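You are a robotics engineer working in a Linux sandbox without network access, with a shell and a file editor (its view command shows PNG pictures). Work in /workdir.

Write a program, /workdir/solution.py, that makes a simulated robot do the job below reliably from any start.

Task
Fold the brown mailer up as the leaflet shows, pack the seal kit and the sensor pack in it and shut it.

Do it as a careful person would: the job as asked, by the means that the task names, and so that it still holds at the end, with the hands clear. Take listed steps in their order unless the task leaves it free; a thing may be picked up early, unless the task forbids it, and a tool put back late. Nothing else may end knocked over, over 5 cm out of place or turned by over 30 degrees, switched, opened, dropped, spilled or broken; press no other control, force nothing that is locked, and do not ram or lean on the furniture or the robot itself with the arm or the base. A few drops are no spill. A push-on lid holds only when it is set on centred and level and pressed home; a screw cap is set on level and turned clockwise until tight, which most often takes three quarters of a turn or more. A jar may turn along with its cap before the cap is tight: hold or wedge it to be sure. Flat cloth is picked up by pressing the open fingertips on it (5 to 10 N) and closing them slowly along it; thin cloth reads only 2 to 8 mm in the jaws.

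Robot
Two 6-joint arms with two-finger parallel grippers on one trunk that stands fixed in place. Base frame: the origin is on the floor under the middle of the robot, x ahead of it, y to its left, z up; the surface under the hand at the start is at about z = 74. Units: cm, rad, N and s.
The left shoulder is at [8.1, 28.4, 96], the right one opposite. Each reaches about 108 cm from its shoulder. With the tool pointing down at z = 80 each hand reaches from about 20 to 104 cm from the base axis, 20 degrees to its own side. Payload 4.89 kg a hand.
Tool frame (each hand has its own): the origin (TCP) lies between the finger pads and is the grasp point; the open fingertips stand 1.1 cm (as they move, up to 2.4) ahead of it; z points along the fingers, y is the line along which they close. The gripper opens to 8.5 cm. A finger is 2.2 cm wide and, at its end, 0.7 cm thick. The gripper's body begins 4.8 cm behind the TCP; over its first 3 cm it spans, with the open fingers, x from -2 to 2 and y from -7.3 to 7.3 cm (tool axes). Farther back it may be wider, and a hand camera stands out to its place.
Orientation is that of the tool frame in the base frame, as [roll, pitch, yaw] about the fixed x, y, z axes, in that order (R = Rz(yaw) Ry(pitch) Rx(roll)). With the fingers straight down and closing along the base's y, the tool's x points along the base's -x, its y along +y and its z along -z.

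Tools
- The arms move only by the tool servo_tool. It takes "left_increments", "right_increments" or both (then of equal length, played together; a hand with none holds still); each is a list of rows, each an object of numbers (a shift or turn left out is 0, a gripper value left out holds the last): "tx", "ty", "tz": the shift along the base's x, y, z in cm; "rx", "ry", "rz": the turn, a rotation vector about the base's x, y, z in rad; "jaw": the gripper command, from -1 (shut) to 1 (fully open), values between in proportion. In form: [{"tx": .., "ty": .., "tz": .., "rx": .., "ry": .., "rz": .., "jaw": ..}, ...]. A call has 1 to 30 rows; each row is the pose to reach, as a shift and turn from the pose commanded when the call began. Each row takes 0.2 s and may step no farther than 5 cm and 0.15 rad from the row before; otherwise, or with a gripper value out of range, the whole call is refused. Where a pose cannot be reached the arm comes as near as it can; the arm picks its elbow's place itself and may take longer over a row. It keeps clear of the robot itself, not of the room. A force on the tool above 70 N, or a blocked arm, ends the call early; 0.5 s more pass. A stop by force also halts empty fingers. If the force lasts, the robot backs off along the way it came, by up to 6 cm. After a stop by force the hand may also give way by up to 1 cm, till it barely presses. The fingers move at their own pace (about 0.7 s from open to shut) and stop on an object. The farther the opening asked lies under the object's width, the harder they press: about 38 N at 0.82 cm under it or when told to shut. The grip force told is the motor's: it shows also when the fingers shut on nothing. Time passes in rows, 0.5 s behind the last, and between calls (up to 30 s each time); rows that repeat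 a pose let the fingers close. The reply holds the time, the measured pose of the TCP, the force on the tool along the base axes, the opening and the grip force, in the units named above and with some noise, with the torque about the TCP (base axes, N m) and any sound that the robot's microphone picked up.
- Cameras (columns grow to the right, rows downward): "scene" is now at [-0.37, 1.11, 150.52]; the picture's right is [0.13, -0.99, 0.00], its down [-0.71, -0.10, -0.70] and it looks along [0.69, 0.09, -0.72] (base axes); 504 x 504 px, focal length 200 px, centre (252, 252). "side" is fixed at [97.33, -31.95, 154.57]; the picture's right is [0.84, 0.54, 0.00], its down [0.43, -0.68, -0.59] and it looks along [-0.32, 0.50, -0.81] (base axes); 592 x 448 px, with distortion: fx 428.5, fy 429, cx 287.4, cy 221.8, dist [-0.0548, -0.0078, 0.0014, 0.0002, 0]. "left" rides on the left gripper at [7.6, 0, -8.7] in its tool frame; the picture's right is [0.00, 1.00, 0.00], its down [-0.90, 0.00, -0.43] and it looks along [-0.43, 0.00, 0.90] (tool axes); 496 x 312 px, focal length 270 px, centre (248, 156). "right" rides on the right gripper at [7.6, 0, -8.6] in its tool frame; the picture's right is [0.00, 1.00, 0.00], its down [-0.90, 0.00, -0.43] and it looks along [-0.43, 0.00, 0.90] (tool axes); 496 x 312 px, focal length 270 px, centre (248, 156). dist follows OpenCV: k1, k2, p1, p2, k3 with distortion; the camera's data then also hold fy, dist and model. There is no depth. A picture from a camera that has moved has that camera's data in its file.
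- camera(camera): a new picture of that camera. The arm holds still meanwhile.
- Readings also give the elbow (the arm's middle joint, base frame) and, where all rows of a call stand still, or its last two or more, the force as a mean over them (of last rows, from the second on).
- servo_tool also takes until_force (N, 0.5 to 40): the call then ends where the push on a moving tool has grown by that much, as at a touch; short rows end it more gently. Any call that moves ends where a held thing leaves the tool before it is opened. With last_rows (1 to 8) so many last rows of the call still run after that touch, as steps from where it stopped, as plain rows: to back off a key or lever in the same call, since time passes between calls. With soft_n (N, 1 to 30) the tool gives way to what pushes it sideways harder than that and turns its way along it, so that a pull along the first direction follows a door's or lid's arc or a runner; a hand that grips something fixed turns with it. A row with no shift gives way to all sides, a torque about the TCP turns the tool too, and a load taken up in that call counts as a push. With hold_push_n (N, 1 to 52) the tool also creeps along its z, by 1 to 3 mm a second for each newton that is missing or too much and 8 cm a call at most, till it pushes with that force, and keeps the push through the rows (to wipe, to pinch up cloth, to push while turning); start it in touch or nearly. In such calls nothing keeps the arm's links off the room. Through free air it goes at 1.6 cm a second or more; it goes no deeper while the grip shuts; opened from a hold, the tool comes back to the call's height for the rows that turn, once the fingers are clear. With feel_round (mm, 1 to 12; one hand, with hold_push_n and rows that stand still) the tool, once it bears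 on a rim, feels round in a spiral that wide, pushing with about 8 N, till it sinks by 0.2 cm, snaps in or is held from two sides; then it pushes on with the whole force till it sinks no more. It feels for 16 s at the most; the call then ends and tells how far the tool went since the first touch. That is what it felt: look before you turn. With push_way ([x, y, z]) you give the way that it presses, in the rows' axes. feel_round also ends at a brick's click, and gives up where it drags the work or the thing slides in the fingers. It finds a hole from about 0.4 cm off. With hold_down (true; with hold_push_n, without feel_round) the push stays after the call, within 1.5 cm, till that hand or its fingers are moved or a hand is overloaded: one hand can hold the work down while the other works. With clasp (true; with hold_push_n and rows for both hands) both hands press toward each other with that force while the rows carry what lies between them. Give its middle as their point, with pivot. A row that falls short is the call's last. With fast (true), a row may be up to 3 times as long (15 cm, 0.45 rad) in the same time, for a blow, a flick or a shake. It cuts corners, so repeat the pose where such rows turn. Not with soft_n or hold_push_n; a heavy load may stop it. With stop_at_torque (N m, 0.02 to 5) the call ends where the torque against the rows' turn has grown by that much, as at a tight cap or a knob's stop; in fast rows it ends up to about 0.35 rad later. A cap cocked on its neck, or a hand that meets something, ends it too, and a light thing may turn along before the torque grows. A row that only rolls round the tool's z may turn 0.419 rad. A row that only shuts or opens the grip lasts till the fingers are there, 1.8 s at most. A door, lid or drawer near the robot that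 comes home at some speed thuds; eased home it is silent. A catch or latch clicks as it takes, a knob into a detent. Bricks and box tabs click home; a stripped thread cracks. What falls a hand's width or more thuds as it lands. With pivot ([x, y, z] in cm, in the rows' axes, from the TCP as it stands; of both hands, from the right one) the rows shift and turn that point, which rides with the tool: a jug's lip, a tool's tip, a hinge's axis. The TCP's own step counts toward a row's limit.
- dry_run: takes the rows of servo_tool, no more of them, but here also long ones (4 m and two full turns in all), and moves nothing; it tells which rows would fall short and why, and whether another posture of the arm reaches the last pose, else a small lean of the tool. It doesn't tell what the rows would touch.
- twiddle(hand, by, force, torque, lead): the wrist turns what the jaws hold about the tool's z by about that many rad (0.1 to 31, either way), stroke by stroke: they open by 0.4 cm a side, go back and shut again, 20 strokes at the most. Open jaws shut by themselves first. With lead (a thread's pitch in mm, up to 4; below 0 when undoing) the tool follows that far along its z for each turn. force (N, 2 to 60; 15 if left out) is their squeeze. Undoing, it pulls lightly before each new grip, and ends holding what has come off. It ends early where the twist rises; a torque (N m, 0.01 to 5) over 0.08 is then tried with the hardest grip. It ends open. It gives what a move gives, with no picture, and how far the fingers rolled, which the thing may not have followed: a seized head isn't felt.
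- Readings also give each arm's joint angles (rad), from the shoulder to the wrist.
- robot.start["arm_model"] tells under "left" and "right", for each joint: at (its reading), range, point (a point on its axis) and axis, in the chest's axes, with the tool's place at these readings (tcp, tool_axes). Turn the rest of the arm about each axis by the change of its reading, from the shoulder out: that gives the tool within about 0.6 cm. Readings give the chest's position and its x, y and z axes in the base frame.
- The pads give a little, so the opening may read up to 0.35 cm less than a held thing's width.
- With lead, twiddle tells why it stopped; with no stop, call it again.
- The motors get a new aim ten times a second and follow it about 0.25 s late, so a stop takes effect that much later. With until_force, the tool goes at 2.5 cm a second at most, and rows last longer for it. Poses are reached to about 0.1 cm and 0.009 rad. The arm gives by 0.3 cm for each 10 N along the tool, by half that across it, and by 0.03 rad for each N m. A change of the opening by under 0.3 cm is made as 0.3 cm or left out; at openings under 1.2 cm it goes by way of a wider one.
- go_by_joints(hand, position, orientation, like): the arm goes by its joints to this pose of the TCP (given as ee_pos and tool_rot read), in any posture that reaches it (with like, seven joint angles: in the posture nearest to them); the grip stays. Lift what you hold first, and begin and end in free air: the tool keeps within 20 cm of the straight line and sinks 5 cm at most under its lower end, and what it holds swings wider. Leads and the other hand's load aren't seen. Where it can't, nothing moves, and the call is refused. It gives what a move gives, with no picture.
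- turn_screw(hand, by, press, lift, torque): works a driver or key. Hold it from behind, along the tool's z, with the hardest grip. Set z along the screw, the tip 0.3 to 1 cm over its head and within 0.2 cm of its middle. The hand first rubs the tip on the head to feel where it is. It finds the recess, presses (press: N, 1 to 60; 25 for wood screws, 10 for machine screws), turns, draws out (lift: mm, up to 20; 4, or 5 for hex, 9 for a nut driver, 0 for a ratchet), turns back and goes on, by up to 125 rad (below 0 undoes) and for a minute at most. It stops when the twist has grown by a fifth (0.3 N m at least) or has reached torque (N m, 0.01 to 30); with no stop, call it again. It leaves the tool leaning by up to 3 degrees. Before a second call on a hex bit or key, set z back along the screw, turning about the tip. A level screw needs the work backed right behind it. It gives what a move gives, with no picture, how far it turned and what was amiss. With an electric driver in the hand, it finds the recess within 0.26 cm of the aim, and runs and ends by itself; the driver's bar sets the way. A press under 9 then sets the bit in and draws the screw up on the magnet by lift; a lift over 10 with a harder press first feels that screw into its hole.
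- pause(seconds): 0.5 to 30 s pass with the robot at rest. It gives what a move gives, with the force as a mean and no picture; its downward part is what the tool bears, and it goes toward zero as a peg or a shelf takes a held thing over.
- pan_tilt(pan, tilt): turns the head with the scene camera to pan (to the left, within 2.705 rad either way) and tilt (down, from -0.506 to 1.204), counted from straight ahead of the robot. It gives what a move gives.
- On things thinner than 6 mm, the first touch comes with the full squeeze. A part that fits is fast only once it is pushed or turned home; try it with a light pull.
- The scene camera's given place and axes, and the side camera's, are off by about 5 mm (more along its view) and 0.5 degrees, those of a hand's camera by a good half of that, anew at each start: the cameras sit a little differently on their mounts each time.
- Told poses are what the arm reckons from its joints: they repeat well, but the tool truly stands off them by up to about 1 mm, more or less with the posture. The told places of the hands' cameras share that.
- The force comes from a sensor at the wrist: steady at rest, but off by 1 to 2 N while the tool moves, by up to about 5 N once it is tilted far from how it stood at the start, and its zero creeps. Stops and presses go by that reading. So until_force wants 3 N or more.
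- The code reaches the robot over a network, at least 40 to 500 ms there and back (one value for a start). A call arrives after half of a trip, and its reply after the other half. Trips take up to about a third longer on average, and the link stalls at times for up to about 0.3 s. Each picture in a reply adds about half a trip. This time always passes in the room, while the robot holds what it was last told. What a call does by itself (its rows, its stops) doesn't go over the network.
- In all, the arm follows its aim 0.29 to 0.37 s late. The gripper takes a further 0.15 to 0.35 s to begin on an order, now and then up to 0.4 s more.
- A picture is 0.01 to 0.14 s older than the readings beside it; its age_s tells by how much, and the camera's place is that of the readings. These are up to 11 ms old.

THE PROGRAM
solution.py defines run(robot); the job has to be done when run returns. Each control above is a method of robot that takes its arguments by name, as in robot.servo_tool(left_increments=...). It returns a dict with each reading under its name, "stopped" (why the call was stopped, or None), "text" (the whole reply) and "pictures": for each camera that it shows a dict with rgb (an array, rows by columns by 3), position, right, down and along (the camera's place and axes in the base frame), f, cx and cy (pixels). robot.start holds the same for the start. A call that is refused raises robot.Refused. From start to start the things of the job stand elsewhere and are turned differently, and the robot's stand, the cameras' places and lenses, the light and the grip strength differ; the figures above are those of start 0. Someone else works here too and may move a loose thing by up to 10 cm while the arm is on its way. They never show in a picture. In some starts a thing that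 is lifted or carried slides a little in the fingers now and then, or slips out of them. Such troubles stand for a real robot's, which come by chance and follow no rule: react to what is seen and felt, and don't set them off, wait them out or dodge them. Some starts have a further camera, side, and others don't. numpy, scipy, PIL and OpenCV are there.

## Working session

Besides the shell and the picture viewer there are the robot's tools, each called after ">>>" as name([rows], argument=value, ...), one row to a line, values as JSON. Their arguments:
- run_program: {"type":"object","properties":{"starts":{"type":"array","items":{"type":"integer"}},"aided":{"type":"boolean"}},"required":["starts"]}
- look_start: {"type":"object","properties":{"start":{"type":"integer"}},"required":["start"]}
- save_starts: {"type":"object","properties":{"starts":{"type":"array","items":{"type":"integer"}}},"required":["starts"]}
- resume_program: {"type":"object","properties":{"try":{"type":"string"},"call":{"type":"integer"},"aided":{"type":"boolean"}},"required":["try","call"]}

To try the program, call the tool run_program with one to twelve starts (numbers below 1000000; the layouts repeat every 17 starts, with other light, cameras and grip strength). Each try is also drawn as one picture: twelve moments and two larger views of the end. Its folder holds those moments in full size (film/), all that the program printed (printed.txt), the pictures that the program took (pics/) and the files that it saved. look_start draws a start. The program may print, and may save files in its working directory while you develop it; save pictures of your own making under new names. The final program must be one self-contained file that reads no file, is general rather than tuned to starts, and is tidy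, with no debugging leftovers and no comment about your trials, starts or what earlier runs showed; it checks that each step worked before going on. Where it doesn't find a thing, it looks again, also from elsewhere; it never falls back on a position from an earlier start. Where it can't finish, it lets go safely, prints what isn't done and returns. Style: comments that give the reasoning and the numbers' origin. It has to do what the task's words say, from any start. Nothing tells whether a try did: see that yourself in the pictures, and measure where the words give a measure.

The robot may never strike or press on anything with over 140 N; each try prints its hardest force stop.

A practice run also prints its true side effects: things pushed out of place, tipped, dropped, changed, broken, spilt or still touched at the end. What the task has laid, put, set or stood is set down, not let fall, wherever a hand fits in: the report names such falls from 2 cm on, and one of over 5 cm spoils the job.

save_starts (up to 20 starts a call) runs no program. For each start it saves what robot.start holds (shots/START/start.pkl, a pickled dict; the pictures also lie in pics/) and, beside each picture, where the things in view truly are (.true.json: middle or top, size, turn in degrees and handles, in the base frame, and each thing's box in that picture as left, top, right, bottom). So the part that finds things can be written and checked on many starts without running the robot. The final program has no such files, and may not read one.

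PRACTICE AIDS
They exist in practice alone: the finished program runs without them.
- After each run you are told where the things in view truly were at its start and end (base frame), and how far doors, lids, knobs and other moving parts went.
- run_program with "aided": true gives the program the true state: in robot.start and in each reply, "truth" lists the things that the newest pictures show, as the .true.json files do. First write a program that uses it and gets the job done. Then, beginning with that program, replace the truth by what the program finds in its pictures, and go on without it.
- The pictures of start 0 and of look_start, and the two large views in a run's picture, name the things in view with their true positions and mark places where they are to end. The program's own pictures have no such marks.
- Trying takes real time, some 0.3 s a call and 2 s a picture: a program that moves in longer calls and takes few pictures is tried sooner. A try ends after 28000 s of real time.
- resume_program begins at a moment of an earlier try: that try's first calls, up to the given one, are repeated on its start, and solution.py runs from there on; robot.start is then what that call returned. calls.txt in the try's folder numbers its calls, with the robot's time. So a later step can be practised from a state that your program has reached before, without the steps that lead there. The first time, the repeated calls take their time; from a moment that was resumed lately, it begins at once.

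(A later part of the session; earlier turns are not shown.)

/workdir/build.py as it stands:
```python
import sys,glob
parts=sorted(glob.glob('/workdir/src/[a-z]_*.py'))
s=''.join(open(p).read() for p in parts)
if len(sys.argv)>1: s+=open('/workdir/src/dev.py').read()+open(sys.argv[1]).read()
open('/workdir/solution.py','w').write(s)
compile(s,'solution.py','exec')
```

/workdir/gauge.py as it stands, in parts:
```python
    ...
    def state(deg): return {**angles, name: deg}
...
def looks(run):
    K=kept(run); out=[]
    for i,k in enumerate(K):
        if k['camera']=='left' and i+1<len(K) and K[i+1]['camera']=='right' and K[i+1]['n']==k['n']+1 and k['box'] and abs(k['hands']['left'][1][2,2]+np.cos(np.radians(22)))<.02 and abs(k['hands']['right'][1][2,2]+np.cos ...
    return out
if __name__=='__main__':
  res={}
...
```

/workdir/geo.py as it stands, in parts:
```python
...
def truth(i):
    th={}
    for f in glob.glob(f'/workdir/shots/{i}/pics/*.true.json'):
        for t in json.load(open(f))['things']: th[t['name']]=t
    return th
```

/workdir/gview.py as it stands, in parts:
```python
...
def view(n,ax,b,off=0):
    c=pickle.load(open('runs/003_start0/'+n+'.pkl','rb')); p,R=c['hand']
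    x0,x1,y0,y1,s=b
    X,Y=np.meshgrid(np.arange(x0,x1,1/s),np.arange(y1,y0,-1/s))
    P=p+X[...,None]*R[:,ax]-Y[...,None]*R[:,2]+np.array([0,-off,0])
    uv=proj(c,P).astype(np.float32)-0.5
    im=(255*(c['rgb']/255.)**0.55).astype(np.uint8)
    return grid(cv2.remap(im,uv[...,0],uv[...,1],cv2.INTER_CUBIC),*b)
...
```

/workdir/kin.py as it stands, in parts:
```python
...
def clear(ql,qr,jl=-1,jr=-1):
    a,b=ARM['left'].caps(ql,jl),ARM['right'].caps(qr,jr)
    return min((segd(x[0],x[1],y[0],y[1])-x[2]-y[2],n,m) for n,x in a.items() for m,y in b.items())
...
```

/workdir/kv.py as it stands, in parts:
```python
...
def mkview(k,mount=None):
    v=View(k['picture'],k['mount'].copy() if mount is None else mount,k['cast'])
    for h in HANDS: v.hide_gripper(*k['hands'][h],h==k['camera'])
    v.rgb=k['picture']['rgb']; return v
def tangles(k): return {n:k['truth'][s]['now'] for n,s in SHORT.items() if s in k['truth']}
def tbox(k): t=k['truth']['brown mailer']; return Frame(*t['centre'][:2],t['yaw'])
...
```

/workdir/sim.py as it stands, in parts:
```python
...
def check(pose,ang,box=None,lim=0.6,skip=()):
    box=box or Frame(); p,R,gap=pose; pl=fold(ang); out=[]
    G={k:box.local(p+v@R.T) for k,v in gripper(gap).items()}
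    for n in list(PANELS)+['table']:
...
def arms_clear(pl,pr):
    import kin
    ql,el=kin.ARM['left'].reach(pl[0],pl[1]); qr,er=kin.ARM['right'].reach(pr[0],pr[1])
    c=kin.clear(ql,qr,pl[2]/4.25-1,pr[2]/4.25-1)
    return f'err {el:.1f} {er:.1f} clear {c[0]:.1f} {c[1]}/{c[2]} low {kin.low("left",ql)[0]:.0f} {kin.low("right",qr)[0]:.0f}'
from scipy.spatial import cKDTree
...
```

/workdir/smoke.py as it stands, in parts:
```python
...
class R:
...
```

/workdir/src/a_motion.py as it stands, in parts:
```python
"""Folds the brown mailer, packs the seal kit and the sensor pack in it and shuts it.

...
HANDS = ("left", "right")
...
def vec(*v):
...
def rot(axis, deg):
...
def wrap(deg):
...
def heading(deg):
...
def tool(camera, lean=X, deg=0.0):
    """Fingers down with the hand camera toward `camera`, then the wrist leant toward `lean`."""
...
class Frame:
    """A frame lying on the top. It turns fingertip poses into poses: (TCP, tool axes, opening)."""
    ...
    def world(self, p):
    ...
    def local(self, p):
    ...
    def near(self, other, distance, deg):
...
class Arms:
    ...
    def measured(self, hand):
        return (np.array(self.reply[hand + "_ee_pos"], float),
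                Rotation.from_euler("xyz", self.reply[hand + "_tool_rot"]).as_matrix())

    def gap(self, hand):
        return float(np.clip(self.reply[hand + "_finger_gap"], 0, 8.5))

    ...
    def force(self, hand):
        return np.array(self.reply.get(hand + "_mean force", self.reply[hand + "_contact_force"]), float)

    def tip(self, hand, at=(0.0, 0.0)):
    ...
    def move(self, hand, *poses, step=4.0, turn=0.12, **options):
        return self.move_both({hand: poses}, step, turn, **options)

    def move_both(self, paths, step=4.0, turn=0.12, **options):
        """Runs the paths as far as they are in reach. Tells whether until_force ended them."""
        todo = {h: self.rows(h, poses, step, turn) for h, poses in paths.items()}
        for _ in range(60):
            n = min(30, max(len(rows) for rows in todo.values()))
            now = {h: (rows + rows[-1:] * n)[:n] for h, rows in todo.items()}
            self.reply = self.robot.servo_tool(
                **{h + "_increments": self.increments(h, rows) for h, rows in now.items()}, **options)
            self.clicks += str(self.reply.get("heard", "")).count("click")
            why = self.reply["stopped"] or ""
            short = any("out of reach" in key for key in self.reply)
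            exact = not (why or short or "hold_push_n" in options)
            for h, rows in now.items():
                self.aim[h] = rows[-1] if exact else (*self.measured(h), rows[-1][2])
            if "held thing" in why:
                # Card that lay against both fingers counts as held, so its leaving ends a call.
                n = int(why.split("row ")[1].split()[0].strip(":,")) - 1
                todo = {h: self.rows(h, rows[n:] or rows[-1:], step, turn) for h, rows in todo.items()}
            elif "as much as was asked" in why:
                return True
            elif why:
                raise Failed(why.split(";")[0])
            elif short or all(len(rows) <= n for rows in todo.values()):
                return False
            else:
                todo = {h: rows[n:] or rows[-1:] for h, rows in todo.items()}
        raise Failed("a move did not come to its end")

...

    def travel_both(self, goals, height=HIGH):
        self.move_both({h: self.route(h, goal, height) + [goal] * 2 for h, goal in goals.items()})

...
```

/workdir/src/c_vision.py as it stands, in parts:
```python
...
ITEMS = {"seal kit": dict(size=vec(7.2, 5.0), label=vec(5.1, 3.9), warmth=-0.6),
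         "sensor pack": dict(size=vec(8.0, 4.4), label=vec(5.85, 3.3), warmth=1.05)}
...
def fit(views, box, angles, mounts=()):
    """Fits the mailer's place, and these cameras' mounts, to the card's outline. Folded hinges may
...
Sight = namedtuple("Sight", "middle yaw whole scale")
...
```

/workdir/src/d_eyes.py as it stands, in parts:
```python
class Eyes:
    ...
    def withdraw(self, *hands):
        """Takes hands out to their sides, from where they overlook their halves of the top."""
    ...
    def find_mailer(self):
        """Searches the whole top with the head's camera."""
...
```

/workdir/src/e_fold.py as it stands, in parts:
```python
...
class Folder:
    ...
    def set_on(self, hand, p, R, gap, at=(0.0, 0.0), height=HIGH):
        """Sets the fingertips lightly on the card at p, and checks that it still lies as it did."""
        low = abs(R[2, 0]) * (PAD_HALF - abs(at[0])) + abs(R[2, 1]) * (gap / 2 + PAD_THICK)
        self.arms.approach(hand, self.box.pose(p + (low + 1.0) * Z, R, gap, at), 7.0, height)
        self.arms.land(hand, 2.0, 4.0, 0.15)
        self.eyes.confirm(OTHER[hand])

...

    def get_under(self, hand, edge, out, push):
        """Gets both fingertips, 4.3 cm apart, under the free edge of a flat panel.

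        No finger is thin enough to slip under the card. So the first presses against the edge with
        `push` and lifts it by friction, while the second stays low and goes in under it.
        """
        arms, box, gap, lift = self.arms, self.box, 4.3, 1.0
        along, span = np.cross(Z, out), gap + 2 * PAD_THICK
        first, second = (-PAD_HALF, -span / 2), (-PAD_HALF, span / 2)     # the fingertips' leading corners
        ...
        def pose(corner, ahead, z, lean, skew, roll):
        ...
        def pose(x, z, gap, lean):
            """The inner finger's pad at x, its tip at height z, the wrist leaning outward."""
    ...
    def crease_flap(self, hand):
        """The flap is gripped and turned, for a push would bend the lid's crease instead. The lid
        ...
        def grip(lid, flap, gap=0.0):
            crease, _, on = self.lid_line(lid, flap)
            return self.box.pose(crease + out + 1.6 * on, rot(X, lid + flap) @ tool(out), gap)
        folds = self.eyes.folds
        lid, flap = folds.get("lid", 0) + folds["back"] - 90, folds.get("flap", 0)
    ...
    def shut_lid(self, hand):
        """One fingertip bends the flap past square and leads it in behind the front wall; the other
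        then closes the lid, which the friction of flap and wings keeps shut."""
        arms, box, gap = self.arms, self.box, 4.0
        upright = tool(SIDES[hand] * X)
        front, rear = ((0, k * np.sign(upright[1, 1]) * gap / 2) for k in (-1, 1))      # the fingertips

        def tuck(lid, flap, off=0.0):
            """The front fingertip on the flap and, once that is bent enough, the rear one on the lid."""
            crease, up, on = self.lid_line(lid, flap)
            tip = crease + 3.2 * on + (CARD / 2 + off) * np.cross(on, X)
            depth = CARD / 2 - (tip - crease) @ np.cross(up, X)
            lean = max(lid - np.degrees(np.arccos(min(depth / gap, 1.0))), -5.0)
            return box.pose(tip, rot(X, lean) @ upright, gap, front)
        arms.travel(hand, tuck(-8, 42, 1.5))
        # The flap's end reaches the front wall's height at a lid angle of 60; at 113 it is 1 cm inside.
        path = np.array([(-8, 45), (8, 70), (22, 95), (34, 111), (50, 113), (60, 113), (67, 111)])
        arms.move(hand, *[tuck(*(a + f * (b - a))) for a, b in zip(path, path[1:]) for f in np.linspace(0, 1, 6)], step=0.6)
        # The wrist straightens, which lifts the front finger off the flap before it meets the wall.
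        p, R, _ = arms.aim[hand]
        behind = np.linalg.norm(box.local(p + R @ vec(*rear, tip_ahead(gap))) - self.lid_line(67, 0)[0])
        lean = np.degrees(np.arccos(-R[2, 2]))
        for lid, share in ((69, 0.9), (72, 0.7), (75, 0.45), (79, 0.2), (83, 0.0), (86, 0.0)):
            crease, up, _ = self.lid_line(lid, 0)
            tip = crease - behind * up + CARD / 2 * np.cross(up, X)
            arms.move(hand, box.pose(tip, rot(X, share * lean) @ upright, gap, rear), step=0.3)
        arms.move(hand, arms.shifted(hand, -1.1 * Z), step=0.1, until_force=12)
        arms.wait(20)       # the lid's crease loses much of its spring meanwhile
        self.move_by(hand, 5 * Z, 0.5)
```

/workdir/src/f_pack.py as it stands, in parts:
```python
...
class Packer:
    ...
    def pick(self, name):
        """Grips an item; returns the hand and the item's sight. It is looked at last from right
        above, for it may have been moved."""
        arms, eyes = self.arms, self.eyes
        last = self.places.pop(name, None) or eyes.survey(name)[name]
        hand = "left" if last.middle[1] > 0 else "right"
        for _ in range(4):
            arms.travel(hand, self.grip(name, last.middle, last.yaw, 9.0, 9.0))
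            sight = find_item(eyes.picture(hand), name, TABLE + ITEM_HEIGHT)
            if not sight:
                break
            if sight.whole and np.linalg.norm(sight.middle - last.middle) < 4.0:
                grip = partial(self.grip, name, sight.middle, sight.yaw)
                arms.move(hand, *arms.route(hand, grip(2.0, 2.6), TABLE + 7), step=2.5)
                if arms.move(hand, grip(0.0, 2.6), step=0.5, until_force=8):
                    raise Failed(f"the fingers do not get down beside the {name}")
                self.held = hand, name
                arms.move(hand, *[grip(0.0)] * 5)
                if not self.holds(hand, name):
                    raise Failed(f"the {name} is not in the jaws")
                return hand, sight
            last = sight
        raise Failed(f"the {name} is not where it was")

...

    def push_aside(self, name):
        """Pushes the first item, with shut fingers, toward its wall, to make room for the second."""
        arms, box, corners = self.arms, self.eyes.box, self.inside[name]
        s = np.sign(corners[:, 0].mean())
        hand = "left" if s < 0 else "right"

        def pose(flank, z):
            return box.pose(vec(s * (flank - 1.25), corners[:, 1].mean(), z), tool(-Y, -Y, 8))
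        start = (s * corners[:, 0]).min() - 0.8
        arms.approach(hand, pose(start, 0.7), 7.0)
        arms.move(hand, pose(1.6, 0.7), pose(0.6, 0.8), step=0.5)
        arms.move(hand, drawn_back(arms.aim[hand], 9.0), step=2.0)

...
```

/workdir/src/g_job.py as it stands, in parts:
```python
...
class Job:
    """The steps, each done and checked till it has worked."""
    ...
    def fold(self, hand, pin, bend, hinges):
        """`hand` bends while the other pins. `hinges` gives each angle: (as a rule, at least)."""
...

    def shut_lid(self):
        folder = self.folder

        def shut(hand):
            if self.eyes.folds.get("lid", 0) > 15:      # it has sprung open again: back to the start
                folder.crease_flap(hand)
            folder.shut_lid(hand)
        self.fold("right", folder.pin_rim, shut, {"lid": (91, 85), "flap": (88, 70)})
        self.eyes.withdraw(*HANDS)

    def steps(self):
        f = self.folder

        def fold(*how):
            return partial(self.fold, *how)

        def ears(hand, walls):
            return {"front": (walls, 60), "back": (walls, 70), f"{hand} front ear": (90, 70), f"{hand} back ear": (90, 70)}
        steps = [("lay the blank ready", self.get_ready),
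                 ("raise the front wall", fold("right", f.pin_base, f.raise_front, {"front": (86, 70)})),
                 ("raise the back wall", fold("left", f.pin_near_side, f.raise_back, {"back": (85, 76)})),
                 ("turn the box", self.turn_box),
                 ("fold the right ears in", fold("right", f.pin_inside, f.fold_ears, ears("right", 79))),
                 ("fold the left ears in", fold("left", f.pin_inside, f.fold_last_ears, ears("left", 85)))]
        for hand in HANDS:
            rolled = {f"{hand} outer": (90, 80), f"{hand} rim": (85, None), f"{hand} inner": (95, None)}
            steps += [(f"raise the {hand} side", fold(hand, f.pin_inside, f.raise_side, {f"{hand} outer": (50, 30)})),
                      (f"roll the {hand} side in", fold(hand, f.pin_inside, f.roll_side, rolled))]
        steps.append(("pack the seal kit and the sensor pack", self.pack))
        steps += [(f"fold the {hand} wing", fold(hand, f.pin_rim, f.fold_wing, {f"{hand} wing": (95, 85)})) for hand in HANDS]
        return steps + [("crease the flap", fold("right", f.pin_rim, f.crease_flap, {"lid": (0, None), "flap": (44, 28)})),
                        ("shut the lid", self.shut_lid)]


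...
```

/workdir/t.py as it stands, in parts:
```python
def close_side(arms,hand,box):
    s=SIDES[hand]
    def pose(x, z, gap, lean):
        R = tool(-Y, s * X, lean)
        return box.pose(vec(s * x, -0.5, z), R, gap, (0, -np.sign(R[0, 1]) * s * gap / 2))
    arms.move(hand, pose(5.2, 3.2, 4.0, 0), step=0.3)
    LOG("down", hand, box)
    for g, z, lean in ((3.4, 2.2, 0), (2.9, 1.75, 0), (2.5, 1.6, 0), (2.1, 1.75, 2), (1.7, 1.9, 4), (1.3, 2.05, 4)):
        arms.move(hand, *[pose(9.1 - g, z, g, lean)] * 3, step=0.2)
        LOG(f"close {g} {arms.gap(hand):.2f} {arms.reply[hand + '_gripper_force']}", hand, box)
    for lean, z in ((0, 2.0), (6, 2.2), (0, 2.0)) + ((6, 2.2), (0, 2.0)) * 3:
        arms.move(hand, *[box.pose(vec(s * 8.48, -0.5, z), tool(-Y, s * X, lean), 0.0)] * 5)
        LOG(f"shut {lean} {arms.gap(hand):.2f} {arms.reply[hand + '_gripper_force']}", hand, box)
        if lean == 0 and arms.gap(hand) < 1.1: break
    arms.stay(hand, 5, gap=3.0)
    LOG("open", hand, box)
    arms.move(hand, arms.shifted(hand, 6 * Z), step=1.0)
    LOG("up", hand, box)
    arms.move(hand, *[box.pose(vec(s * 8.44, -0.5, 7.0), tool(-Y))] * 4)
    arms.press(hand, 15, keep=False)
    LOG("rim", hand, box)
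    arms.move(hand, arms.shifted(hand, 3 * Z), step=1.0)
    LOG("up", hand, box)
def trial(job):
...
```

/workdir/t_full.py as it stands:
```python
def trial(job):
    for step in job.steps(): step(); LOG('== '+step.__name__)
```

```bash
cd /workdir && cp t.py t_close_old.py && cp src/dev.py dev_old.py && python3 - <<'E'
p='/workdir/src/e_fold.py'; s=open(p).read()
s=s.replace('''            return self.box.pose(crease + out + 1.6 * on, rot(X, lid + flap) @ tool(out), gap)
''','''            return self.box.pose(crease + out + 1.6 * on, rot(X, min(lid + flap, 90)) @ tool(out), gap)
''')
s=s.replace('''        front, rear = ((0, k * np.sign(upright[1, 1]) * gap / 2) for k in (-1, 1))      # the fingertips
''','''        front, rear = ((0, k * np.sign(upright[1, 1]) * gap / 2) for k in (-1, 1))      # the fingertips
        lid, flap = self.eyes.folds["lid"], self.eyes.folds["flap"]
        if lid > 15 and lid + flap < 120:       # it has sprung open again, and is first drawn upright
            self.crease_flap(hand)
''')
open(p,'w').write(s)
p='/workdir/src/g_job.py'; s=open(p).read()
a=s.index('    def shut_lid(self):'); b=s.index('    def steps(self):')
s=s[:a]+s[b:]
s=s.replace('''                        ("shut the lid", self.shut_lid)]''','''                        ("shut the lid", fold("right", f.pin_rim, f.shut_lid, {"lid": (91, 85), "flap": (88, 70)})),
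                        ("take the hands away", partial(self.eyes.withdraw, *HANDS))]''')
open(p,'w').write(s)
E
cat > src/dev.py <<'E'

import pickle,builtins,sys
LOGF=[]
say=builtins.print
def print(*a,end='\n'): LOGF.append(' '.join(map(str,a))+end)
np.set_printoptions(suppress=True,linewidth=200)
SHORT={'front wall':'F','back wall':'B','lid':'Lid','tuck flap':'T'}
for a_,b_ in (('left','l'),('right','r')):
    SHORT.update({a_+' front ear':b_+'fe',a_+' back ear':b_+'be',a_+' outer wall':b_+'O',a_+' wall top':b_+'W',a_+' inner wall':b_+'I',a_+' lid wing':b_+'G'})
ORDER=['F','B','Lid','T','lG','rG','lfe','lbe','lO','lW','lI','rfe','rbe','rO','rW','rI']
class Spy:
    def __init__(s,robot): s.r=robot; s.start=robot.start; s.Refused=robot.Refused; s.n=0; s.last=robot.start; s.truth={}; s.fresh=set(); s.note(robot.start)
    def note(s,r):
        if 'truth' in r:
            s.fresh=set()
            for t in r['truth']:
                k=SHORT.get(t['name'][13:],t['name'])
                if k in s.truth and k not in ORDER and 'centre' in t and np.linalg.norm(np.array(t['centre'])-s.truth[k]['centre'])>1.5: print(s.n,'JUMP',k,s.truth[k]['centre'],s.truth[k]['yaw'],'->',t['centre'],t['yaw'],[np.round(r.get(h+'_ee_pos',0),0) for h in HANDS])
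                s.truth[k]=t; s.fresh.add(k)
    def __getattr__(s,name):
        def f(**kw):
            r=getattr(s.r,name)(**kw)
            s.n+=1; s.note(r)
            if 'left_ee_pos' in r: s.last=r
            if r.get('stopped') and 'as much as' not in r['stopped'] and 'held thing' not in r['stopped']: print(s.n,'STOP',r['stopped'][:130])
            for k,v in r.items():
                if 'out of reach' in k: print(s.n,'SHORT',k[:5],v[:110])
                if 'heard' in k: print(s.n,k,v)
            return r
        return f
SPY=None; JOB=None; KEPT=[]
def true_box():
    t=SPY.truth['brown mailer']; m=Frame(t['centre'][0],t['centre'][1],t['yaw'])
    loc={'lO':(-8.8,0),'rO':(8.8,0),'F':(0,-5.25),'B':(0,5.25)}
    num=den=0
    for k,p in loc.items():
        if k in SPY.fresh:
            q=m.local(SPY.truth[k]['pivot'])[:2]; num+=p[0]*q[1]-p[1]*q[0]; den+=p[0]**2+p[1]**2
    if den: m=Frame(*m.origin[:2],m.yaw+np.clip(np.degrees(num/den),-.5,.5))
    return m
def LOG(tag,hand=None):
    s=f'{SPY.n} {tag}'; box=JOB.eyes.box or Frame()
    if hand:
        a=JOB.arms; s+=f" {hand[0]}{box.local(a.tip(hand)).round(2)} F{(np.array(a.reply[hand+'_contact_force'])@box.R).round(1)} g{a.gap(hand):.2f}/{a.reply[hand+'_gripper_force']:.0f}"
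    T=SPY.truth
    if 'brown mailer' in T:
        t=T['brown mailer']
        s+=f" M{box.local(t['centre'])[:2].round(1)} {wrap(t['yaw']-box.yaw):.0f}"
        if t['tilt']: s+=f" tilt{t['tilt']}"
        s+=' '+' '.join(f"{k}{T[k]['now']:.0f}" for k in ORDER if k in T and abs(T[k]['now'])>=1.5)
    print(s)
LONG={v:k.replace(' wall top',' rim').replace(' wall','').replace('lid wing','wing').replace('tuck ','') for k,v in SHORT.items()}
BRIEF={v:k for k,v in LONG.items()}
def STATE():
    e=JOB.eyes; fr=lambda b:b and [round(float(v),2) for v in (*b.origin[:2],b.yaw)]
    return dict(casts={c:round(float(v),4) for c,v in e.casts.items()},mounts={c:m.round(3).tolist() for c,m in e.mounts.items()},folds={k:float(v) for k,v in e.folds.items()},box=fr(e.box),edge=e.edge,place=fr(JOB.place),
      places={n:(s.middle.round(2).tolist(),float(s.yaw)) for n,s in JOB.packer.places.items()},calibrated=e.calibrated)
def SET(job,casts,mounts,folds,box,edge,place,places,calibrated=True):
    e=job.eyes; e.casts=dict(casts); e.folds=dict(folds); e.box=Frame(*box); e.edge=edge; e.calibrated=calibrated; job.place=place and Frame(*place)
    job.packer.places={n:Sight(vec(*m),y,True,None) for n,(m,y) in places.items()}
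    for c,m in mounts.items(): e.mounts[c][:]=m
    for h in HANDS: job.arms.aim[h]=(*job.arms.measured(h),8.5 if job.arms.gap(h)>8.3 else job.arms.gap(h))
def hook(owner,name,after):
    g=globals(); f=g[name] if owner is None else getattr(owner,name)
    def w(*a,**k):
        r=f(*a,**k); after(r,*a,**k); return r
    if owner is None: g[name]=w
    else: setattr(owner,name,w)
def caller():
    f=sys._getframe(2); out=[]
    while f and len(out)<3:
        if f.f_code.co_name not in('w','move','move_both','travel_both','stay','act','repeat'): out.append(f.f_code.co_name)
        f=f.f_back
    return out
def _moved(r,arms,paths,*a,**k):
    c=caller()
    if len(paths)==1 and c[0] not in('settle','confirm','withdraw','calibrate','all_packed'): LOG('. '+'/'.join(c[:2][::-1])+('!' if r else ''),next(iter(paths)))
hook(Arms,'move_both',_moved)
def _picture(view,e,camera):
    a=JOB.arms
    KEPT.append(dict(n=SPY.n,camera=camera,picture=SPY.pic,hands={h:(*a.measured(h),a.gap(h)) for h in HANDS},cast=view.cast,mount=view.mount.copy(),folds=dict(e.folds),by=caller()[0],
        box=e.box and (*e.box.origin[:2],e.box.yaw),truth={k:{f:t.get(f) for f in ('centre','yaw','now','pivot','tilt')} for k,t in SPY.truth.items()},fresh=set(SPY.fresh)))
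hook(Eyes,'picture',_picture)
hook(View,'__init__',lambda r,v,picture,*a:setattr(SPY,'pic',picture))
def SEEN(tag,box,angles,share):
    s=f"{SPY.n} {tag} t{SPY.last['clock']:.0f} {box.origin[:2].round(1)} {box.yaw:.1f} q{share:.2f}"
    if 'brown mailer' in SPY.truth:
        t=true_box(); s+=f" err {t.local(box.origin)[:2].round(2)} {wrap(box.yaw-t.yaw):.1f}"
    print(s,' '.join(f"{BRIEF[k]}{v:.0f}"+(f"/{SPY.truth[BRIEF[k]]['now']:.0f}" if BRIEF[k] in SPY.truth else '') for k,v in angles.items()))
hook(None,'measure',lambda r,v,b,a,hinges,*x:SEEN('SEEN',r[0],{h:r[1][h] for h in hinges},r[2]))
hook(None,'fit',lambda r,*a:caller()[0]!='measure' and SEEN('FIT '+caller()[0],r[0],{},r[1]))
hook(None,'search',lambda r,*a:print(SPY.n,f'search {r[0]:.2f}'))
def _item(s,view,name,height):
    t=SPY.truth.get(name)
    if not s: return print(SPY.n,'ITEM',caller()[0],name,'not seen')
    print(SPY.n,'ITEM',caller()[0],name,s.middle[:2].round(1),round(s.yaw),s.whole,s.scale and round(s.scale,2),t and f"err {(s.middle[:2]-t['centre'][:2]).round(2)} {wrap(2*(s.yaw-t['yaw']))/2:.0f} z{t['centre'][2]}")
hook(None,'find_item',_item)
hook(Packer,'slide',lambda r,*a:print(SPY.n,'SLIDE',r.round(2)))
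hook(Packer,'all_packed',lambda r,p:print(SPY.n,'INSIDE',{n:(c[:,:2].min(0).round(1),c[:,:2].max(0).round(1)) for n,c in p.inside.items()}))
STATES={}
def STEPS(job,first=None,last=None):
    go=first is None
    for words,step in job.steps():
        go=go or first in words
        if not go: continue
        step(); LOG('== '+words); STATES[SPY.n]=STATE()
        if last and last in words: break
def run(robot):
    global SPY,JOB
    SPY=Spy(robot); JOB=Job(SPY)
    try: trial(JOB)
    except Trouble as e: print('TROUBLE',e)
    except Exception:
        import traceback; print(traceback.format_exc()); say(traceback.format_exc()[-400:])
    finally:
        say(''.join(l for l in LOGF if l.startswith('An attempt'))[:400]+''.join(LOGF[-1:])[:150]); open('log.txt','w').write(''.join(LOGF)); pickle.dump(KEPT,open('kept.pkl','wb')); open('states.txt','w').write(repr(STATES))
E
echo 'def trial(job): STEPS(job)' > t_full.py
cat > fake.py <<'E'
"""Runs the job against a robot that only integrates poses; reports reach and clearance.  LAYOUT:EDGE[:dx,dy,dyaw]"""
import sys
from sim import *
import sim, kin, geo
G=sim.__dict__
def mk(edge,b0,items,off=(0,0,0),extra=None):
    st=geo.start(0); pose={h:[np.array(st[h+'_ee_pos']),Rotation.from_euler('xyz',st[h+'_tool_rot']).as_matrix(),8.5] for h in HANDS}
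    q={h:kin.ARM[h].q0.copy() for h in HANDS}; log={}; 
    class Rb:
        start=st; t=0; n=0
        def reply(s,stop=None):
            r={'stopped':stop,'heard':'click'}
            for h,(p,R,g) in pose.items(): r.update({h+'_ee_pos':p,h+'_tool_rot':Rotation.from_matrix(R).as_euler('xyz'),h+'_finger_gap':g,h+'_contact_force':[0,0,0],h+'_gripper_force':20})
            return r
        def pause(s,seconds): s.t+=seconds; return s.reply()
        def servo_tool(s,left_increments=None,right_increments=None,**o):
            inc={'left':left_increments,'right':right_increments}; n=len(left_increments or right_increments); p0={h:list(pose[h]) for h in HANDS}; s.t+=.2*n+.8; s.n+=1
            f=sys._getframe(); names=[]
            while f: names.append(f.f_code.co_name); f=f.f_back
            tag='/'.join([x for x in names if x not in('servo_tool','move','move_both','stay','mk','<module>','travel_both','travel','act','repeat','fold','set_on')][:3][::-1])
            if 'land' in names:
                h='left' if left_increments else 'right'; pose[h][0]=pose[h][0]-(.6 if 'get_under' in names else 1.1)*Z; return s.reply('as much as was asked')
            for k in range(n):
                for h in HANDS:
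                    if inc[h]:
                        r=inc[h][k]; pose[h]=[p0[h][0]+[r['tx'],r['ty'],r['tz']],Rotation.from_rotvec([r['rx'],r['ry'],r['rz']]).as_matrix()@p0[h][1],(r['jaw']+1)*4.25]
                        q0=q[h]; q[h],e=kin.ARM[h].ik(pose[h][0],pose[h][1],q[h])
                        if e>.3: log.setdefault((tag,h+' reach'),[]).append(-e)
                        if np.abs(q0-q[h]).max()>.5: log.setdefault((tag,h+' jump'),[]).append(-np.abs(q0-q[h]).max())
                if k%2==0 or k==n-1:
                    c=kin.clear(q['left'],q['right'],pose['left'][2]/4.25-1,pose['right'][2]/4.25-1)
                    if c[0]<3.5: log.setdefault((tag,f'{c[1]}/{c[2]}'),[]).append(c[0])
                    if {'travel_both','put_in','push_aside','approach'}&set(names) and job.eyes.box:
                        for h in HANDS:
                            if inc[h] and pose[h][0][2]<101:
                                for w in check(pose[h],job.eyes.folds,job.eyes.box,.45).split('; '):
                                    if w: log.setdefault((tag,h+' '+w.rsplit(' ',1)[0]),[]).append(float(w.split()[-1]))
            return s.reply()
    rb=Rb(); job=Job(rb); E=job.eyes; state={'box':Frame(*b0)}
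    class V(str):
        def camera(s): return np.zeros(3),None
    E.picture=V
    def fm(): E.withdraw(*HANDS); E.edge=edge; E.box=state['box']
    E.find_mailer=fm
    G['fit']=lambda v,b,a,*x,**k:(b,1.); G['gauge']=lambda v,b,a,h,e:e
    dr=job.folder.drag
    def drag(g): dr(g); state['box']=g
    job.folder.drag=drag
    def fi(v,n,h):
        if job.packer.held: return Sight(job.arms.tip(v)+1.15*Z,0,True,1.)
        return Sight(vec(*items[n][:2],h),items[n][2],True,1.)
    G['find_item']=fi
    job.packer.holds=job.arms.squeezes=lambda *a:True
    sd=job.packer.set_down
    def set_down(*a): h,n=job.packer.held; items[n]=(*job.arms.tip(h)[:2],E.box.yaw+90 if a else 0); sd(*a)
    job.packer.set_down=set_down
    pa=job.packer.push_aside
    def push(n): pa(n); items[n]=(*E.box.world(vec(4*np.sign(E.box.local(vec(*items[n][:2],0))[0]),.4,0))[:2],items[n][2])
    job.packer.push_aside=push
    job.arms.force=lambda h:np.zeros(3) if sys._getframe(1).f_locals.get('free') is None else 20*E.box.R@sys._getframe(1).f_locals['out']
    for w,s in job.steps():
        s()
        if 'ready' in w or 'turn' in w: E.box=Frame(E.box.origin[0]+off[0],E.box.origin[1]+off[1],E.box.yaw+off[2])
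        if extra: extra(job,w)
    print(round(rb.t),rb.n)
    for k,v in log.items(): print('  ',*k,round(min(v),2),len(v))
if __name__=='__main__':
    for a in sys.argv[1:]:
        a=a.split(':'); T=geo.truth(int(a[0])); g=lambda n:(*T[n]['centre'][:2],T[n]['yaw'])
        mk(float(a[1]),g('brown mailer'),{n:g(n) for n in ITEMS},*([eval(a[2])] if a[2:] else []))
E
python3 build.py t_full.py && python3 smoke.py | cut -c1-200; (time python3 fake.py 1:45) > /tmp/f1.txt 2>&1 & (cd /workdir; python3 fake.py 2:65 > /tmp/f2.txt 2>&1); wait; cat /tmp/f1.txt /tmp/f2.txt
```

```text
**{h + "_increments": self.increments(h, rows) for h, rows in now.items()}, **options)
        ^^^^^^^^^^^^^^^^^^^^^^^^^^^^^^^^^^^^^^^^^^^^^^^^^^^^^^^^^^^^^^^^^^^^^^^^^^^^^^^^^^^^^^
  File "/workdir/solution.py", line 1367, in f
    r=getattr(s.r,name)(**kw)
  File "/workdir/smoke.py", line 12, in f
    if s.n>12: raise KeyError('enough')
               ^^^^^^^^^^^^^^^^^^^^^^^^
KeyError: 'enough'

An attempt failed: the left hand could not get to its place.
Traceback (most recent call last):
  File "/workdir/solution.py", line 1232, in repeat
    act()
    ~~~^^
  File "/workdir/solution.py", line 1139, i
3 search 0.94
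3 FIT find_mailer t0 [66.8  4.7] -134.5 q0.96 err [ 0.44 -0.86] 0.5 
5 ITEM survey seal kit [61.  32.6] 32 True 0.92 err [-0.04  0.02] 0 z74.8
5 ITEM survey sensor pack not seen
6 ITEM survey seal kit not seen
6 ITEM survey sensor pack [ 64.8 -36.5] 179 True 0.85 err [-0.01  0.36] 1 z74.8
8 . pick/travel l[ -6.94 -21.16  22.4 ] F[0. 0. 0.] g8.50/0 M[-0.4  0.9] -1 
10 . pick/travel l[ -6.94 -21.16  22.4 ] F[0. 0. 0.] g8.50/0 M[-0.4  0.9] -1 
An attempt failed: the left hand could not get to its place.
11 . free_hands/back_off l[ -6.94 -21.16  22.4 ] F[0. 0. 0.] g8.50/0 M[-0.4  0.9] -1 
Traceback (most recent call last):
  File "/workdir/solution.py", line 1232, in repeat
    act()
    ~~~^^
  File "/workdir/solution.py", line 1139, in clear_top
    hand, sight = self.pick(name)
                  ~~~~~~~~~^^^^^^
  File "/workdir/solution.py", line 1089, in pick
    arms.travel(hand, self.grip(name, last.middle, last.yaw, 9.0, 9.0))
    ~~~~~~~~~~~^^^^^^^^^^^^^^^^^^^^^^^^^^^^^^^^^^^^^^^^^^^^^^^^^^^^^^^^
  File "/workdir/solution.py", line 229, in travel
    raise Failed(f"the {hand} hand could not get to its place")
<run_path>.Failed: the left hand could not get to its place

During handling of the above exception, another exception occurred:

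Traceback (most recent call last):
  File "/workdir/solution.py", line 1456, in run
    try: trial(JOB)
         ~~~~~^^^^^
  File "/workdir/solution.py", line 1462, in trial
    def trial(job): STEPS(job)
                   
1115 330
   raise_front/sweep fb/fa 2.62 5
   roll_side kn/box 2.09 14
   roll_side/move_by kn/box 3.43 1
   roll_side box/kn 2.09 14
   roll_side/move_by box/kn 3.43 1
   pack/put_in/pick left table:pad+ 0.2 3
   put_in/set_down/set_down left base:pad+ 0.1 4
   put_in/set_down/set_down left table:pad+ 0.38 1
   put_in/set_down/set_down left left inner:link+ 0.34 3
   push/push_aside/approach left base:pad+ 0.27 1
   pack/push/push_aside left base:pad+ 0.27 6
   pack/put_in/pick right table:pad+ 0.24 3
   put_in/set_down/set_down right base:pad+ 0.1 4
   put_in/set_down/set_down right right inner:link- 0.05 4
   put_in/set_down/set_down right table:pad+ 0.38 1
   put_in/set_down/set_down right right rim:link- 0.18 3

real	0m53.573s
user	0m53.001s
sys	0m0.040s
1122 337
   raise_front/sweep fa/fb 2.62 5
   roll_side kn/box 2.09 14
   roll_side/move_by kn/box 3.43 1
   roll_side box/kn 2.09 14
   roll_side/move_by box/kn 3.44 1
   pack/put_in/pick left table:pad+ 0.2 3
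   put_in/set_down/set_down left base:pad+ 0.1 1
   put_in/set_down/set_down left table:pad+ 0.38 1
   put_in/set_down/set_down left base:pad- 0.29 3
   put_in/set_down/set_down left left inner:link+ 0.34 3
   push/push_aside/approach left base:pad+ 0.27 1
   pack/push/push_aside left base:pad+ 0.27 6
   pack/put_in/pick right table:pad+ 0.24 3
   put_in/set_down/set_down right base:pad+ 0.1 4
   put_in/set_down/set_down right right inner:link- 0.05 4
   put_in/set_down/set_down right table:pad+ 0.38 1
   put_in/set_down/set_down right right rim:link- 0.18 3
```

```bash
cd /workdir && sed -i 's/4\.55/4.45/g' src/f_pack.py && cat > t.py <<'E'
def trial(job):
    for words,step in job.steps():
        step(); LOG('== '+words); STATES[SPY.n]=STATE()
        if any(w in words for w in ('back wall','left ears','raise the right','pack the','crease','shut')):
            box=job.eyes.box; job.eyes.find_mailer(); job.eyes.box=box
E
python3 build.py t.py && cat > perturb.py <<'E'
from kv import *
import sys
from gauge import looks
rng=np.random.default_rng(0); good=[];bad=[];one=[];onebad=[]
for run in sys.argv[1:]:
    for ks in looks(run):
        k=ks[-1]; vs=[mkview(q) for q in ks]; T=tbox(k); folds=dict(k['folds']); ta=tangles(k)
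        if 'back' in folds: folds['back']=ta['back']
        if max([abs(ta.get(n,0)-v) for n,v in folds.items()]+[0])>20: continue
        for _ in range(4):
            b=Frame(*(T.origin+rng.uniform(1,10)*heading(rng.uniform(0,360)))[:2],T.yaw+rng.normal()*10)
            box,sh=fit(vs,b,folds); (good if box.near(T,.6,2) else bad).append(sh)
            box,sh=fit(vs[:1],b,folds)
            if box.near(b,.8,3): onebad.append(sh)
        for v in vs:
            box,sh=fit([v],Frame(*k['box']) if Frame(*k['box']).near(T,1,3) else T,folds); one.append((sh,np.linalg.norm(box.origin-T.origin),abs(wrap(box.yaw-T.yaw))))
print('good',len(good),np.percentile(good,[0,5,50])); print('bad',len(bad),np.sort(bad)[-8:]); print('one',np.percentile(one,[0,5,50,95,100],axis=0)); print('missed',np.sort(onebad))
E
nohup python3 perturb.py 030_start4 030_start5 030_start7 030_start9 028_start2 > /tmp/p.txt 2>&1 &
```

```text
(no output)
```

>>> run_program(starts=[6,7,10], aided=true)

```text
start 6: the program ran to its end; ended at 1336 s after 485 calls; force stops 0; side effects: none; picture: runs/032_start6/film.png
truly, at the start (base frame, cm): brown mailer middle [76.7, -12.5, 74.1], turned -59.0 degrees; seal kit middle [76.0, 22.2, 74.8], turned -5.0 degrees; brown mailer inside top [77.1, -12.3, 74.3], turned -59.0 degrees; sensor pack middle [87.9, -48.4, 74.8], turned -30.0 degrees; brown mailer left inner wall middle [67.5, 2.6, 74.1], turned to 0.0 degrees (shut 90.0, open 0.0); brown mailer left wall top middle [69.1, 0.0, 74.1], turned to 0.0 degrees (shut 90.0, open 0.0); brown mailer left outer wall middle [70.7, -2.6, 74.1], turned to -0.0 degrees (shut 90.0, open 0.0); brown mailer left front ear middle [64.4, -7.4, 74.1], turned to -0.0 degrees (shut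 90.0, open 0.0); brown mailer left back ear middle [77.8, 0.8, 74.1], turned to 0.0 degrees (shut 90.0, open 0.0); brown mailer right front ear middle [75.6, -25.8, 74.1], turned to -0.0 degrees (shut 90.0, open 0.0); brown mailer front wall middle [69.9, -16.6, 74.1], turned to 0.0 degrees (shut 90.0, open 0.0); brown mailer left lid wing middle [85.3, 4.1, 74.1], turned to 0.0 degrees (shut 90.0, open 0.0); brown mailer right outer wall middle [82.8, -22.4, 74.1], turned to -0.0 degrees (shut 90.0, open 0.0); brown mailer right wall top middle [84.4, -25.0, 74.1], turned to 0.0 degrees (shut 90.0, open 0.0); brown mailer right inner wall middle [85.9, -27.6, 74.1], turned to 0.0 degrees (shut 90.0, open 0.0); brown mailer back wall middle [83.6, -8.3, 74.1], turned to -0.0 degrees (shut 90.0, open 0.0)
truly, at the end (base frame, cm): brown mailer middle [69.1, -3.3, 74.1], turned -89.0 degrees; seal kit middle [69.5, 0.8, 75.1], turned 2.0 degrees; brown mailer inside top [69.5, -3.3, 74.3], turned -89.0 degrees; sensor pack middle [69.6, -5.5, 75.1], turned 1.0 degrees; brown mailer right wall top middle [69.3, -11.8, 79.7], turned to 85.5 degrees (shut 90.0, open 0.0); brown mailer right outer wall middle [69.3, -12.2, 76.9], turned to 89.5 degrees (shut 90.0, open 0.0); brown mailer right front ear middle [66.3, -11.9, 76.8], turned to 89.4 degrees (shut 90.0, open 0.0); brown mailer right inner wall middle [69.3, -11.4, 77.0], turned to 93.7 degrees (shut 90.0, open 0.0); brown mailer right lid wing middle [69.4, -10.8, 77.4], turned to 96.7 degrees (shut 90.0, open 0.0); brown mailer right back ear middle [72.2, -11.7, 76.7], turned to 89.5 degrees (shut 90.0, open 0.0); brown mailer left wall top middle [68.9, 5.2, 79.7], turned to 85.3 degrees (shut 90.0, open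 0.0); brown mailer lid middle [69.2, -3.3, 79.4], turned to 91.5 degrees (shut 90.0, open 0.0); brown mailer left outer wall middle [68.9, 5.5, 76.9], turned to 89.5 degrees (shut 90.0, open 0.0); brown mailer left front ear middle [65.9, 5.1, 76.8], turned to 89.4 degrees (shut 90.0, open 0.0); brown mailer left inner wall middle [68.9, 4.8, 77.0], turned to 93.9 degrees (shut 90.0, open 0.0); brown mailer left lid wing middle [69.0, 4.2, 77.4], turned to 95.5 degrees (shut 90.0, open 0.0)
truly, parts that move: brown mailer left inner wall turns from 90 (shut) to 0 (open) degrees: 0 at the start, 0 to 108.3 on the way, 93.9 at the end; brown mailer left wall top turns from 90 (shut) to 0 (open) degrees: 0 at the start, -0.6 to 98.8 on the way, 85.3 at the end; brown mailer left outer wall turns from 90 (shut) to 0 (open) degrees: -0 at the start, -0 to 90.5 on the way, 89.5 at the end; brown mailer left front ear turns from 90 (shut) to 0 (open) degrees: -0 at the start, -22.2 to 152.8 on the way, 89.4 at the end; brown mailer left back ear turns from 90 (shut) to 0 (open) degrees: 0 at the start, -14.6 to 150 on the way, 89.5 at the end; brown mailer right front ear turns from 90 (shut) to 0 (open) degrees: -0 at the start, -22.2 to 152.1 on the way, 89.4 at the end; brown mailer front wall turns from 90 (shut) to 0 (open) degrees: 0 at the start, 0 to 144.1 on the way, 89.4 at the end; brown mailer left lid wing turns from 90 (shut) to 0 (open) degrees: 0 at the start, 0 to 163.1 on the way, 95.5 at the end
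485 == take the hands away M[ 0.1 -0.1] -0 F89 B91 Lid92 T88 lG96 rG97 lfe89 lbe90 lO90 lW85 lI94 rfe89 rbe90 rO90 rW86 rI94

start 7: the program ran to its end; ended at 1507 s after 573 calls; force stops 0; side effects: none; picture: runs/032_start7/film.png
truly, at the start (base frame, cm): brown mailer middle [67.2, -2.6, 74.1], turned -28.0 degrees; seal kit middle [75.2, 31.1, 74.8], turned -91.0 degrees; brown mailer inside top [67.4, -2.3, 74.3], turned -28.0 degrees; sensor pack middle [64.9, -17.6, 74.8], turned -39.0 degrees; brown mailer left lid wing middle [66.2, 16.0, 74.1], turned to 0.0 degrees (shut 90.0, open 0.0); brown mailer right front ear middle [73.0, -14.6, 74.1], turned to -0.0 degrees (shut 90.0, open 0.0); brown mailer tuck flap middle [78.2, 17.9, 74.1], turned to -0.0 degrees (shut 90.0, open 0.0); brown mailer front wall middle [63.4, -9.6, 74.1], turned to 0.0 degrees (shut 90.0, open 0.0); brown mailer lid middle [74.7, 11.4, 74.1], turned to -0.0 degrees (shut 90.0, open 0.0); brown mailer left back ear middle [61.4, 9.4, 74.1], turned to 0.0 degrees (shut 90.0, open 0.0); brown mailer back wall middle [71.0, 4.5, 74.1], turned to -0.0 degrees (shut 90.0, open 0.0); brown mailer right outer wall middle [77.4, -8.1, 74.1], turned to -0.0 degrees (shut 90.0, open 0.0); brown mailer right wall top middle [80.2, -9.5, 74.1], turned to 0.0 degrees (shut 90.0, open 0.0); brown mailer right inner wall middle [82.8, -11.0, 74.1], turned to 0.0 degrees (shut 90.0, open 0.0); brown mailer left front ear middle [54.0, -4.4, 74.1], turned to -0.0 degrees (shut 90.0, open 0.0); brown mailer right lid wing middle [83.3, 6.9, 74.1], turned to 0.0 degrees (shut 90.0, open 0.0)
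truly, at the end (base frame, cm): brown mailer middle [61.0, -3.0, 74.1], turned -89.0 degrees; seal kit middle [61.9, 1.1, 75.1], turned 173.0 degrees; brown mailer inside top [61.4, -3.0, 74.3], turned -89.0 degrees; sensor pack middle [61.5, -5.2, 75.1], turned 1.0 degrees; brown mailer right wall top middle [61.1, -11.6, 79.7], turned to 84.0 degrees (shut 90.0, open 0.0); brown mailer right front ear middle [58.1, -11.6, 76.8], turned to 89.4 degrees (shut 90.0, open 0.0); brown mailer right outer wall middle [61.1, -11.9, 76.9], turned to 89.5 degrees (shut 90.0, open 0.0); brown mailer right inner wall middle [61.1, -11.2, 77.0], turned to 95.2 degrees (shut 90.0, open 0.0); brown mailer right lid wing middle [61.1, -10.5, 77.4], turned to 95.5 degrees (shut 90.0, open 0.0); brown mailer right back ear middle [64.0, -11.5, 76.7], turned to 89.5 degrees (shut 90.0, open 0.0); brown mailer left wall top middle [60.9, 5.5, 79.7], turned to 84.2 degrees (shut 90.0, open 0.0); brown mailer left outer wall middle [60.8, 5.8, 76.9], turned to 89.5 degrees (shut 90.0, open 0.0); brown mailer left front ear middle [57.9, 5.4, 76.8], turned to 89.5 degrees (shut 90.0, open 0.0); brown mailer lid middle [61.0, -3.0, 79.4], turned to 91.5 degrees (shut 90.0, open 0.0); brown mailer left inner wall middle [60.9, 5.1, 77.0], turned to 95.0 degrees (shut 90.0, open 0.0); brown mailer left lid wing middle [60.9, 4.5, 77.4], turned to 95.1 degrees (shut 90.0, open 0.0)
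truly, parts that move: brown mailer left lid wing turns from 90 (shut) to 0 (open) degrees: 0 at the start, 0 to 164.3 on the way, 95.1 at the end; brown mailer right front ear turns from 90 (shut) to 0 (open) degrees: -0 at the start, -18.7 to 151.3 on the way, 89.4 at the end; brown mailer tuck flap turns from 90 (shut) to 0 (open) degrees: -0 at the start, -1.2 to 103.8 on the way, 88 at the end; brown mailer front wall turns from 90 (shut) to 0 (open) degrees: 0 at the start, 0 to 142.9 on the way, 89.3 at the end; brown mailer lid turns from 90 (shut) to 0 (open) degrees: -0 at the start, -7.6 to 91.5 on the way, 91.5 at the end; brown mailer left back ear turns from 90 (shut) to 0 (open) degrees: 0 at the start, -19.5 to 150.5 on the way, 89.5 at the end; brown mailer back wall turns from 90 (shut) to 0 (open) degrees: -0 at the start, -0 to 144.6 on the way, 91.1 at the end; brown mailer right outer wall turns from 90 (shut) to 0 (open) degrees: -0 at the start, -0 to 90.5 on the way, 89.5 at the end
An attempt failed: the seal kit is not in the jaws.
An attempt failed: the sensor pack has slipped.
573 == take the hands away M[0.  0.1] 0 F89 B91 Lid92 T88 lG95 rG96 lfe90 lbe90 lO90 lW84 lI95 rfe89 rbe90 rO90 rW84 rI95

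start 10: the program ran to its end; ended at 1407 s after 496 calls; force stops 0; side effects: none; picture: runs/032_start10/film.png
truly, at the start (base frame, cm): brown mailer middle [73.0, 8.9, 74.1], turned -155.0 degrees; seal kit middle [67.1, 32.0, 74.8], turned -27.0 degrees; brown mailer inside top [73.2, 8.6, 74.3], turned -155.0 degrees; sensor pack middle [79.7, -33.4, 74.8], turned -66.0 degrees; brown mailer right lid wing middle [71.0, -9.6, 74.1], turned to 0.0 degrees (shut 90.0, open 0.0); brown mailer tuck flap middle [83.0, -12.1, 74.1], turned to -0.0 degrees (shut 90.0, open 0.0); brown mailer right back ear middle [66.6, -2.8, 74.1], turned to 0.0 degrees (shut 90.0, open 0.0); brown mailer lid middle [79.8, -5.4, 74.1], turned to -0.0 degrees (shut 90.0, open 0.0); brown mailer right inner wall middle [57.0, 1.4, 74.1], turned to 0.0 degrees (shut 90.0, open 0.0); brown mailer right front ear middle [59.9, 11.4, 74.1], turned to -0.0 degrees (shut 90.0, open 0.0); brown mailer right wall top middle [59.7, 2.7, 74.1], turned to 0.0 degrees (shut 90.0, open 0.0); brown mailer back wall middle [76.4, 1.7, 74.1], turned to -0.0 degrees (shut 90.0, open 0.0); brown mailer front wall middle [69.6, 16.1, 74.1], turned to 0.0 degrees (shut 90.0, open 0.0); brown mailer right outer wall middle [62.5, 4.0, 74.1], turned to -0.0 degrees (shut 90.0, open 0.0); brown mailer left lid wing middle [88.6, -1.3, 74.1], turned to 0.0 degrees (shut 90.0, open 0.0); brown mailer left front ear middle [79.4, 20.7, 74.1], turned to -0.0 degrees (shut 90.0, open 0.0)
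truly, at the end (base frame, cm): brown mailer middle [61.1, -3.4, 74.1], turned -89.0 degrees; seal kit middle [61.6, 0.8, 75.1], turned 0.0 degrees; brown mailer inside top [61.5, -3.4, 74.3], turned -89.0 degrees; brown mailer right wall top middle [61.3, -11.9, 79.7], turned to 87.3 degrees (shut 90.0, open 0.0); brown mailer right front ear middle [58.3, -11.9, 76.8], turned to 89.4 degrees (shut 90.0, open 0.0); brown mailer right outer wall middle [61.3, -12.2, 76.9], turned to 89.5 degrees (shut 90.0, open 0.0); brown mailer right inner wall middle [61.3, -11.5, 77.0], turned to 91.9 degrees (shut 90.0, open 0.0); brown mailer right lid wing middle [61.3, -10.8, 77.5], turned to 96.3 degrees (shut 90.0, open 0.0); brown mailer right back ear middle [64.2, -11.8, 76.7], turned to 89.5 degrees (shut 90.0, open 0.0); brown mailer left wall top middle [61.0, 5.2, 79.7], turned to 84.8 degrees (shut 90.0, open 0.0); brown mailer lid middle [61.2, -3.4, 79.5], turned to 91.3 degrees (shut 90.0, open 0.0); brown mailer left outer wall middle [60.9, 5.5, 76.9], turned to 89.5 degrees (shut 90.0, open 0.0); brown mailer left front ear middle [58.0, 5.1, 76.8], turned to 89.4 degrees (shut 90.0, open 0.0); brown mailer left inner wall middle [61.0, 4.8, 77.0], turned to 94.4 degrees (shut 90.0, open 0.0); brown mailer left lid wing middle [61.1, 4.1, 77.5], turned to 98.1 degrees (shut 90.0, open 0.0); brown mailer left back ear middle [63.9, 5.2, 76.7], turned to 89.5 degrees (shut 90.0, open 0.0)
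truly, parts that move: brown mailer right lid wing turns from 90 (shut) to 0 (open) degrees: 0 at the start, -2.4 to 162.4 on the way, 96.3 at the end; brown mailer tuck flap turns from 90 (shut) to 0 (open) degrees: -0 at the start, -0 to 111.8 on the way, 88.2 at the end; brown mailer right back ear turns from 90 (shut) to 0 (open) degrees: 0 at the start, -18.1 to 152.2 on the way, 89.5 at the end; brown mailer lid turns from 90 (shut) to 0 (open) degrees: -0 at the start, -8.4 to 91.3 on the way, 91.3 at the end; brown mailer right inner wall turns from 90 (shut) to 0 (open) degrees: 0 at the start, 0 to 109.8 on the way, 91.9 at the end; brown mailer right front ear turns from 90 (shut) to 0 (open) degrees: -0 at the start, -23.1 to 151.2 on the way, 89.4 at the end; brown mailer right wall top turns from 90 (shut) to 0 (open) degrees: 0 at the start, 0 to 99.6 on the way, 87.3 at the end; brown mailer back wall turns from 90 (shut) to 0 (open) degrees: -0 at the start, -0 to 144.1 on the way, 90.8 at the end
496 == take the hands away M[ 0.1 -0.2] 0 F90 B91 Lid91 T88 lG98 rG96 lfe89 lbe90 lO90 lW85 lI94 rfe89 rbe90 rO90 rW87 rI92
```

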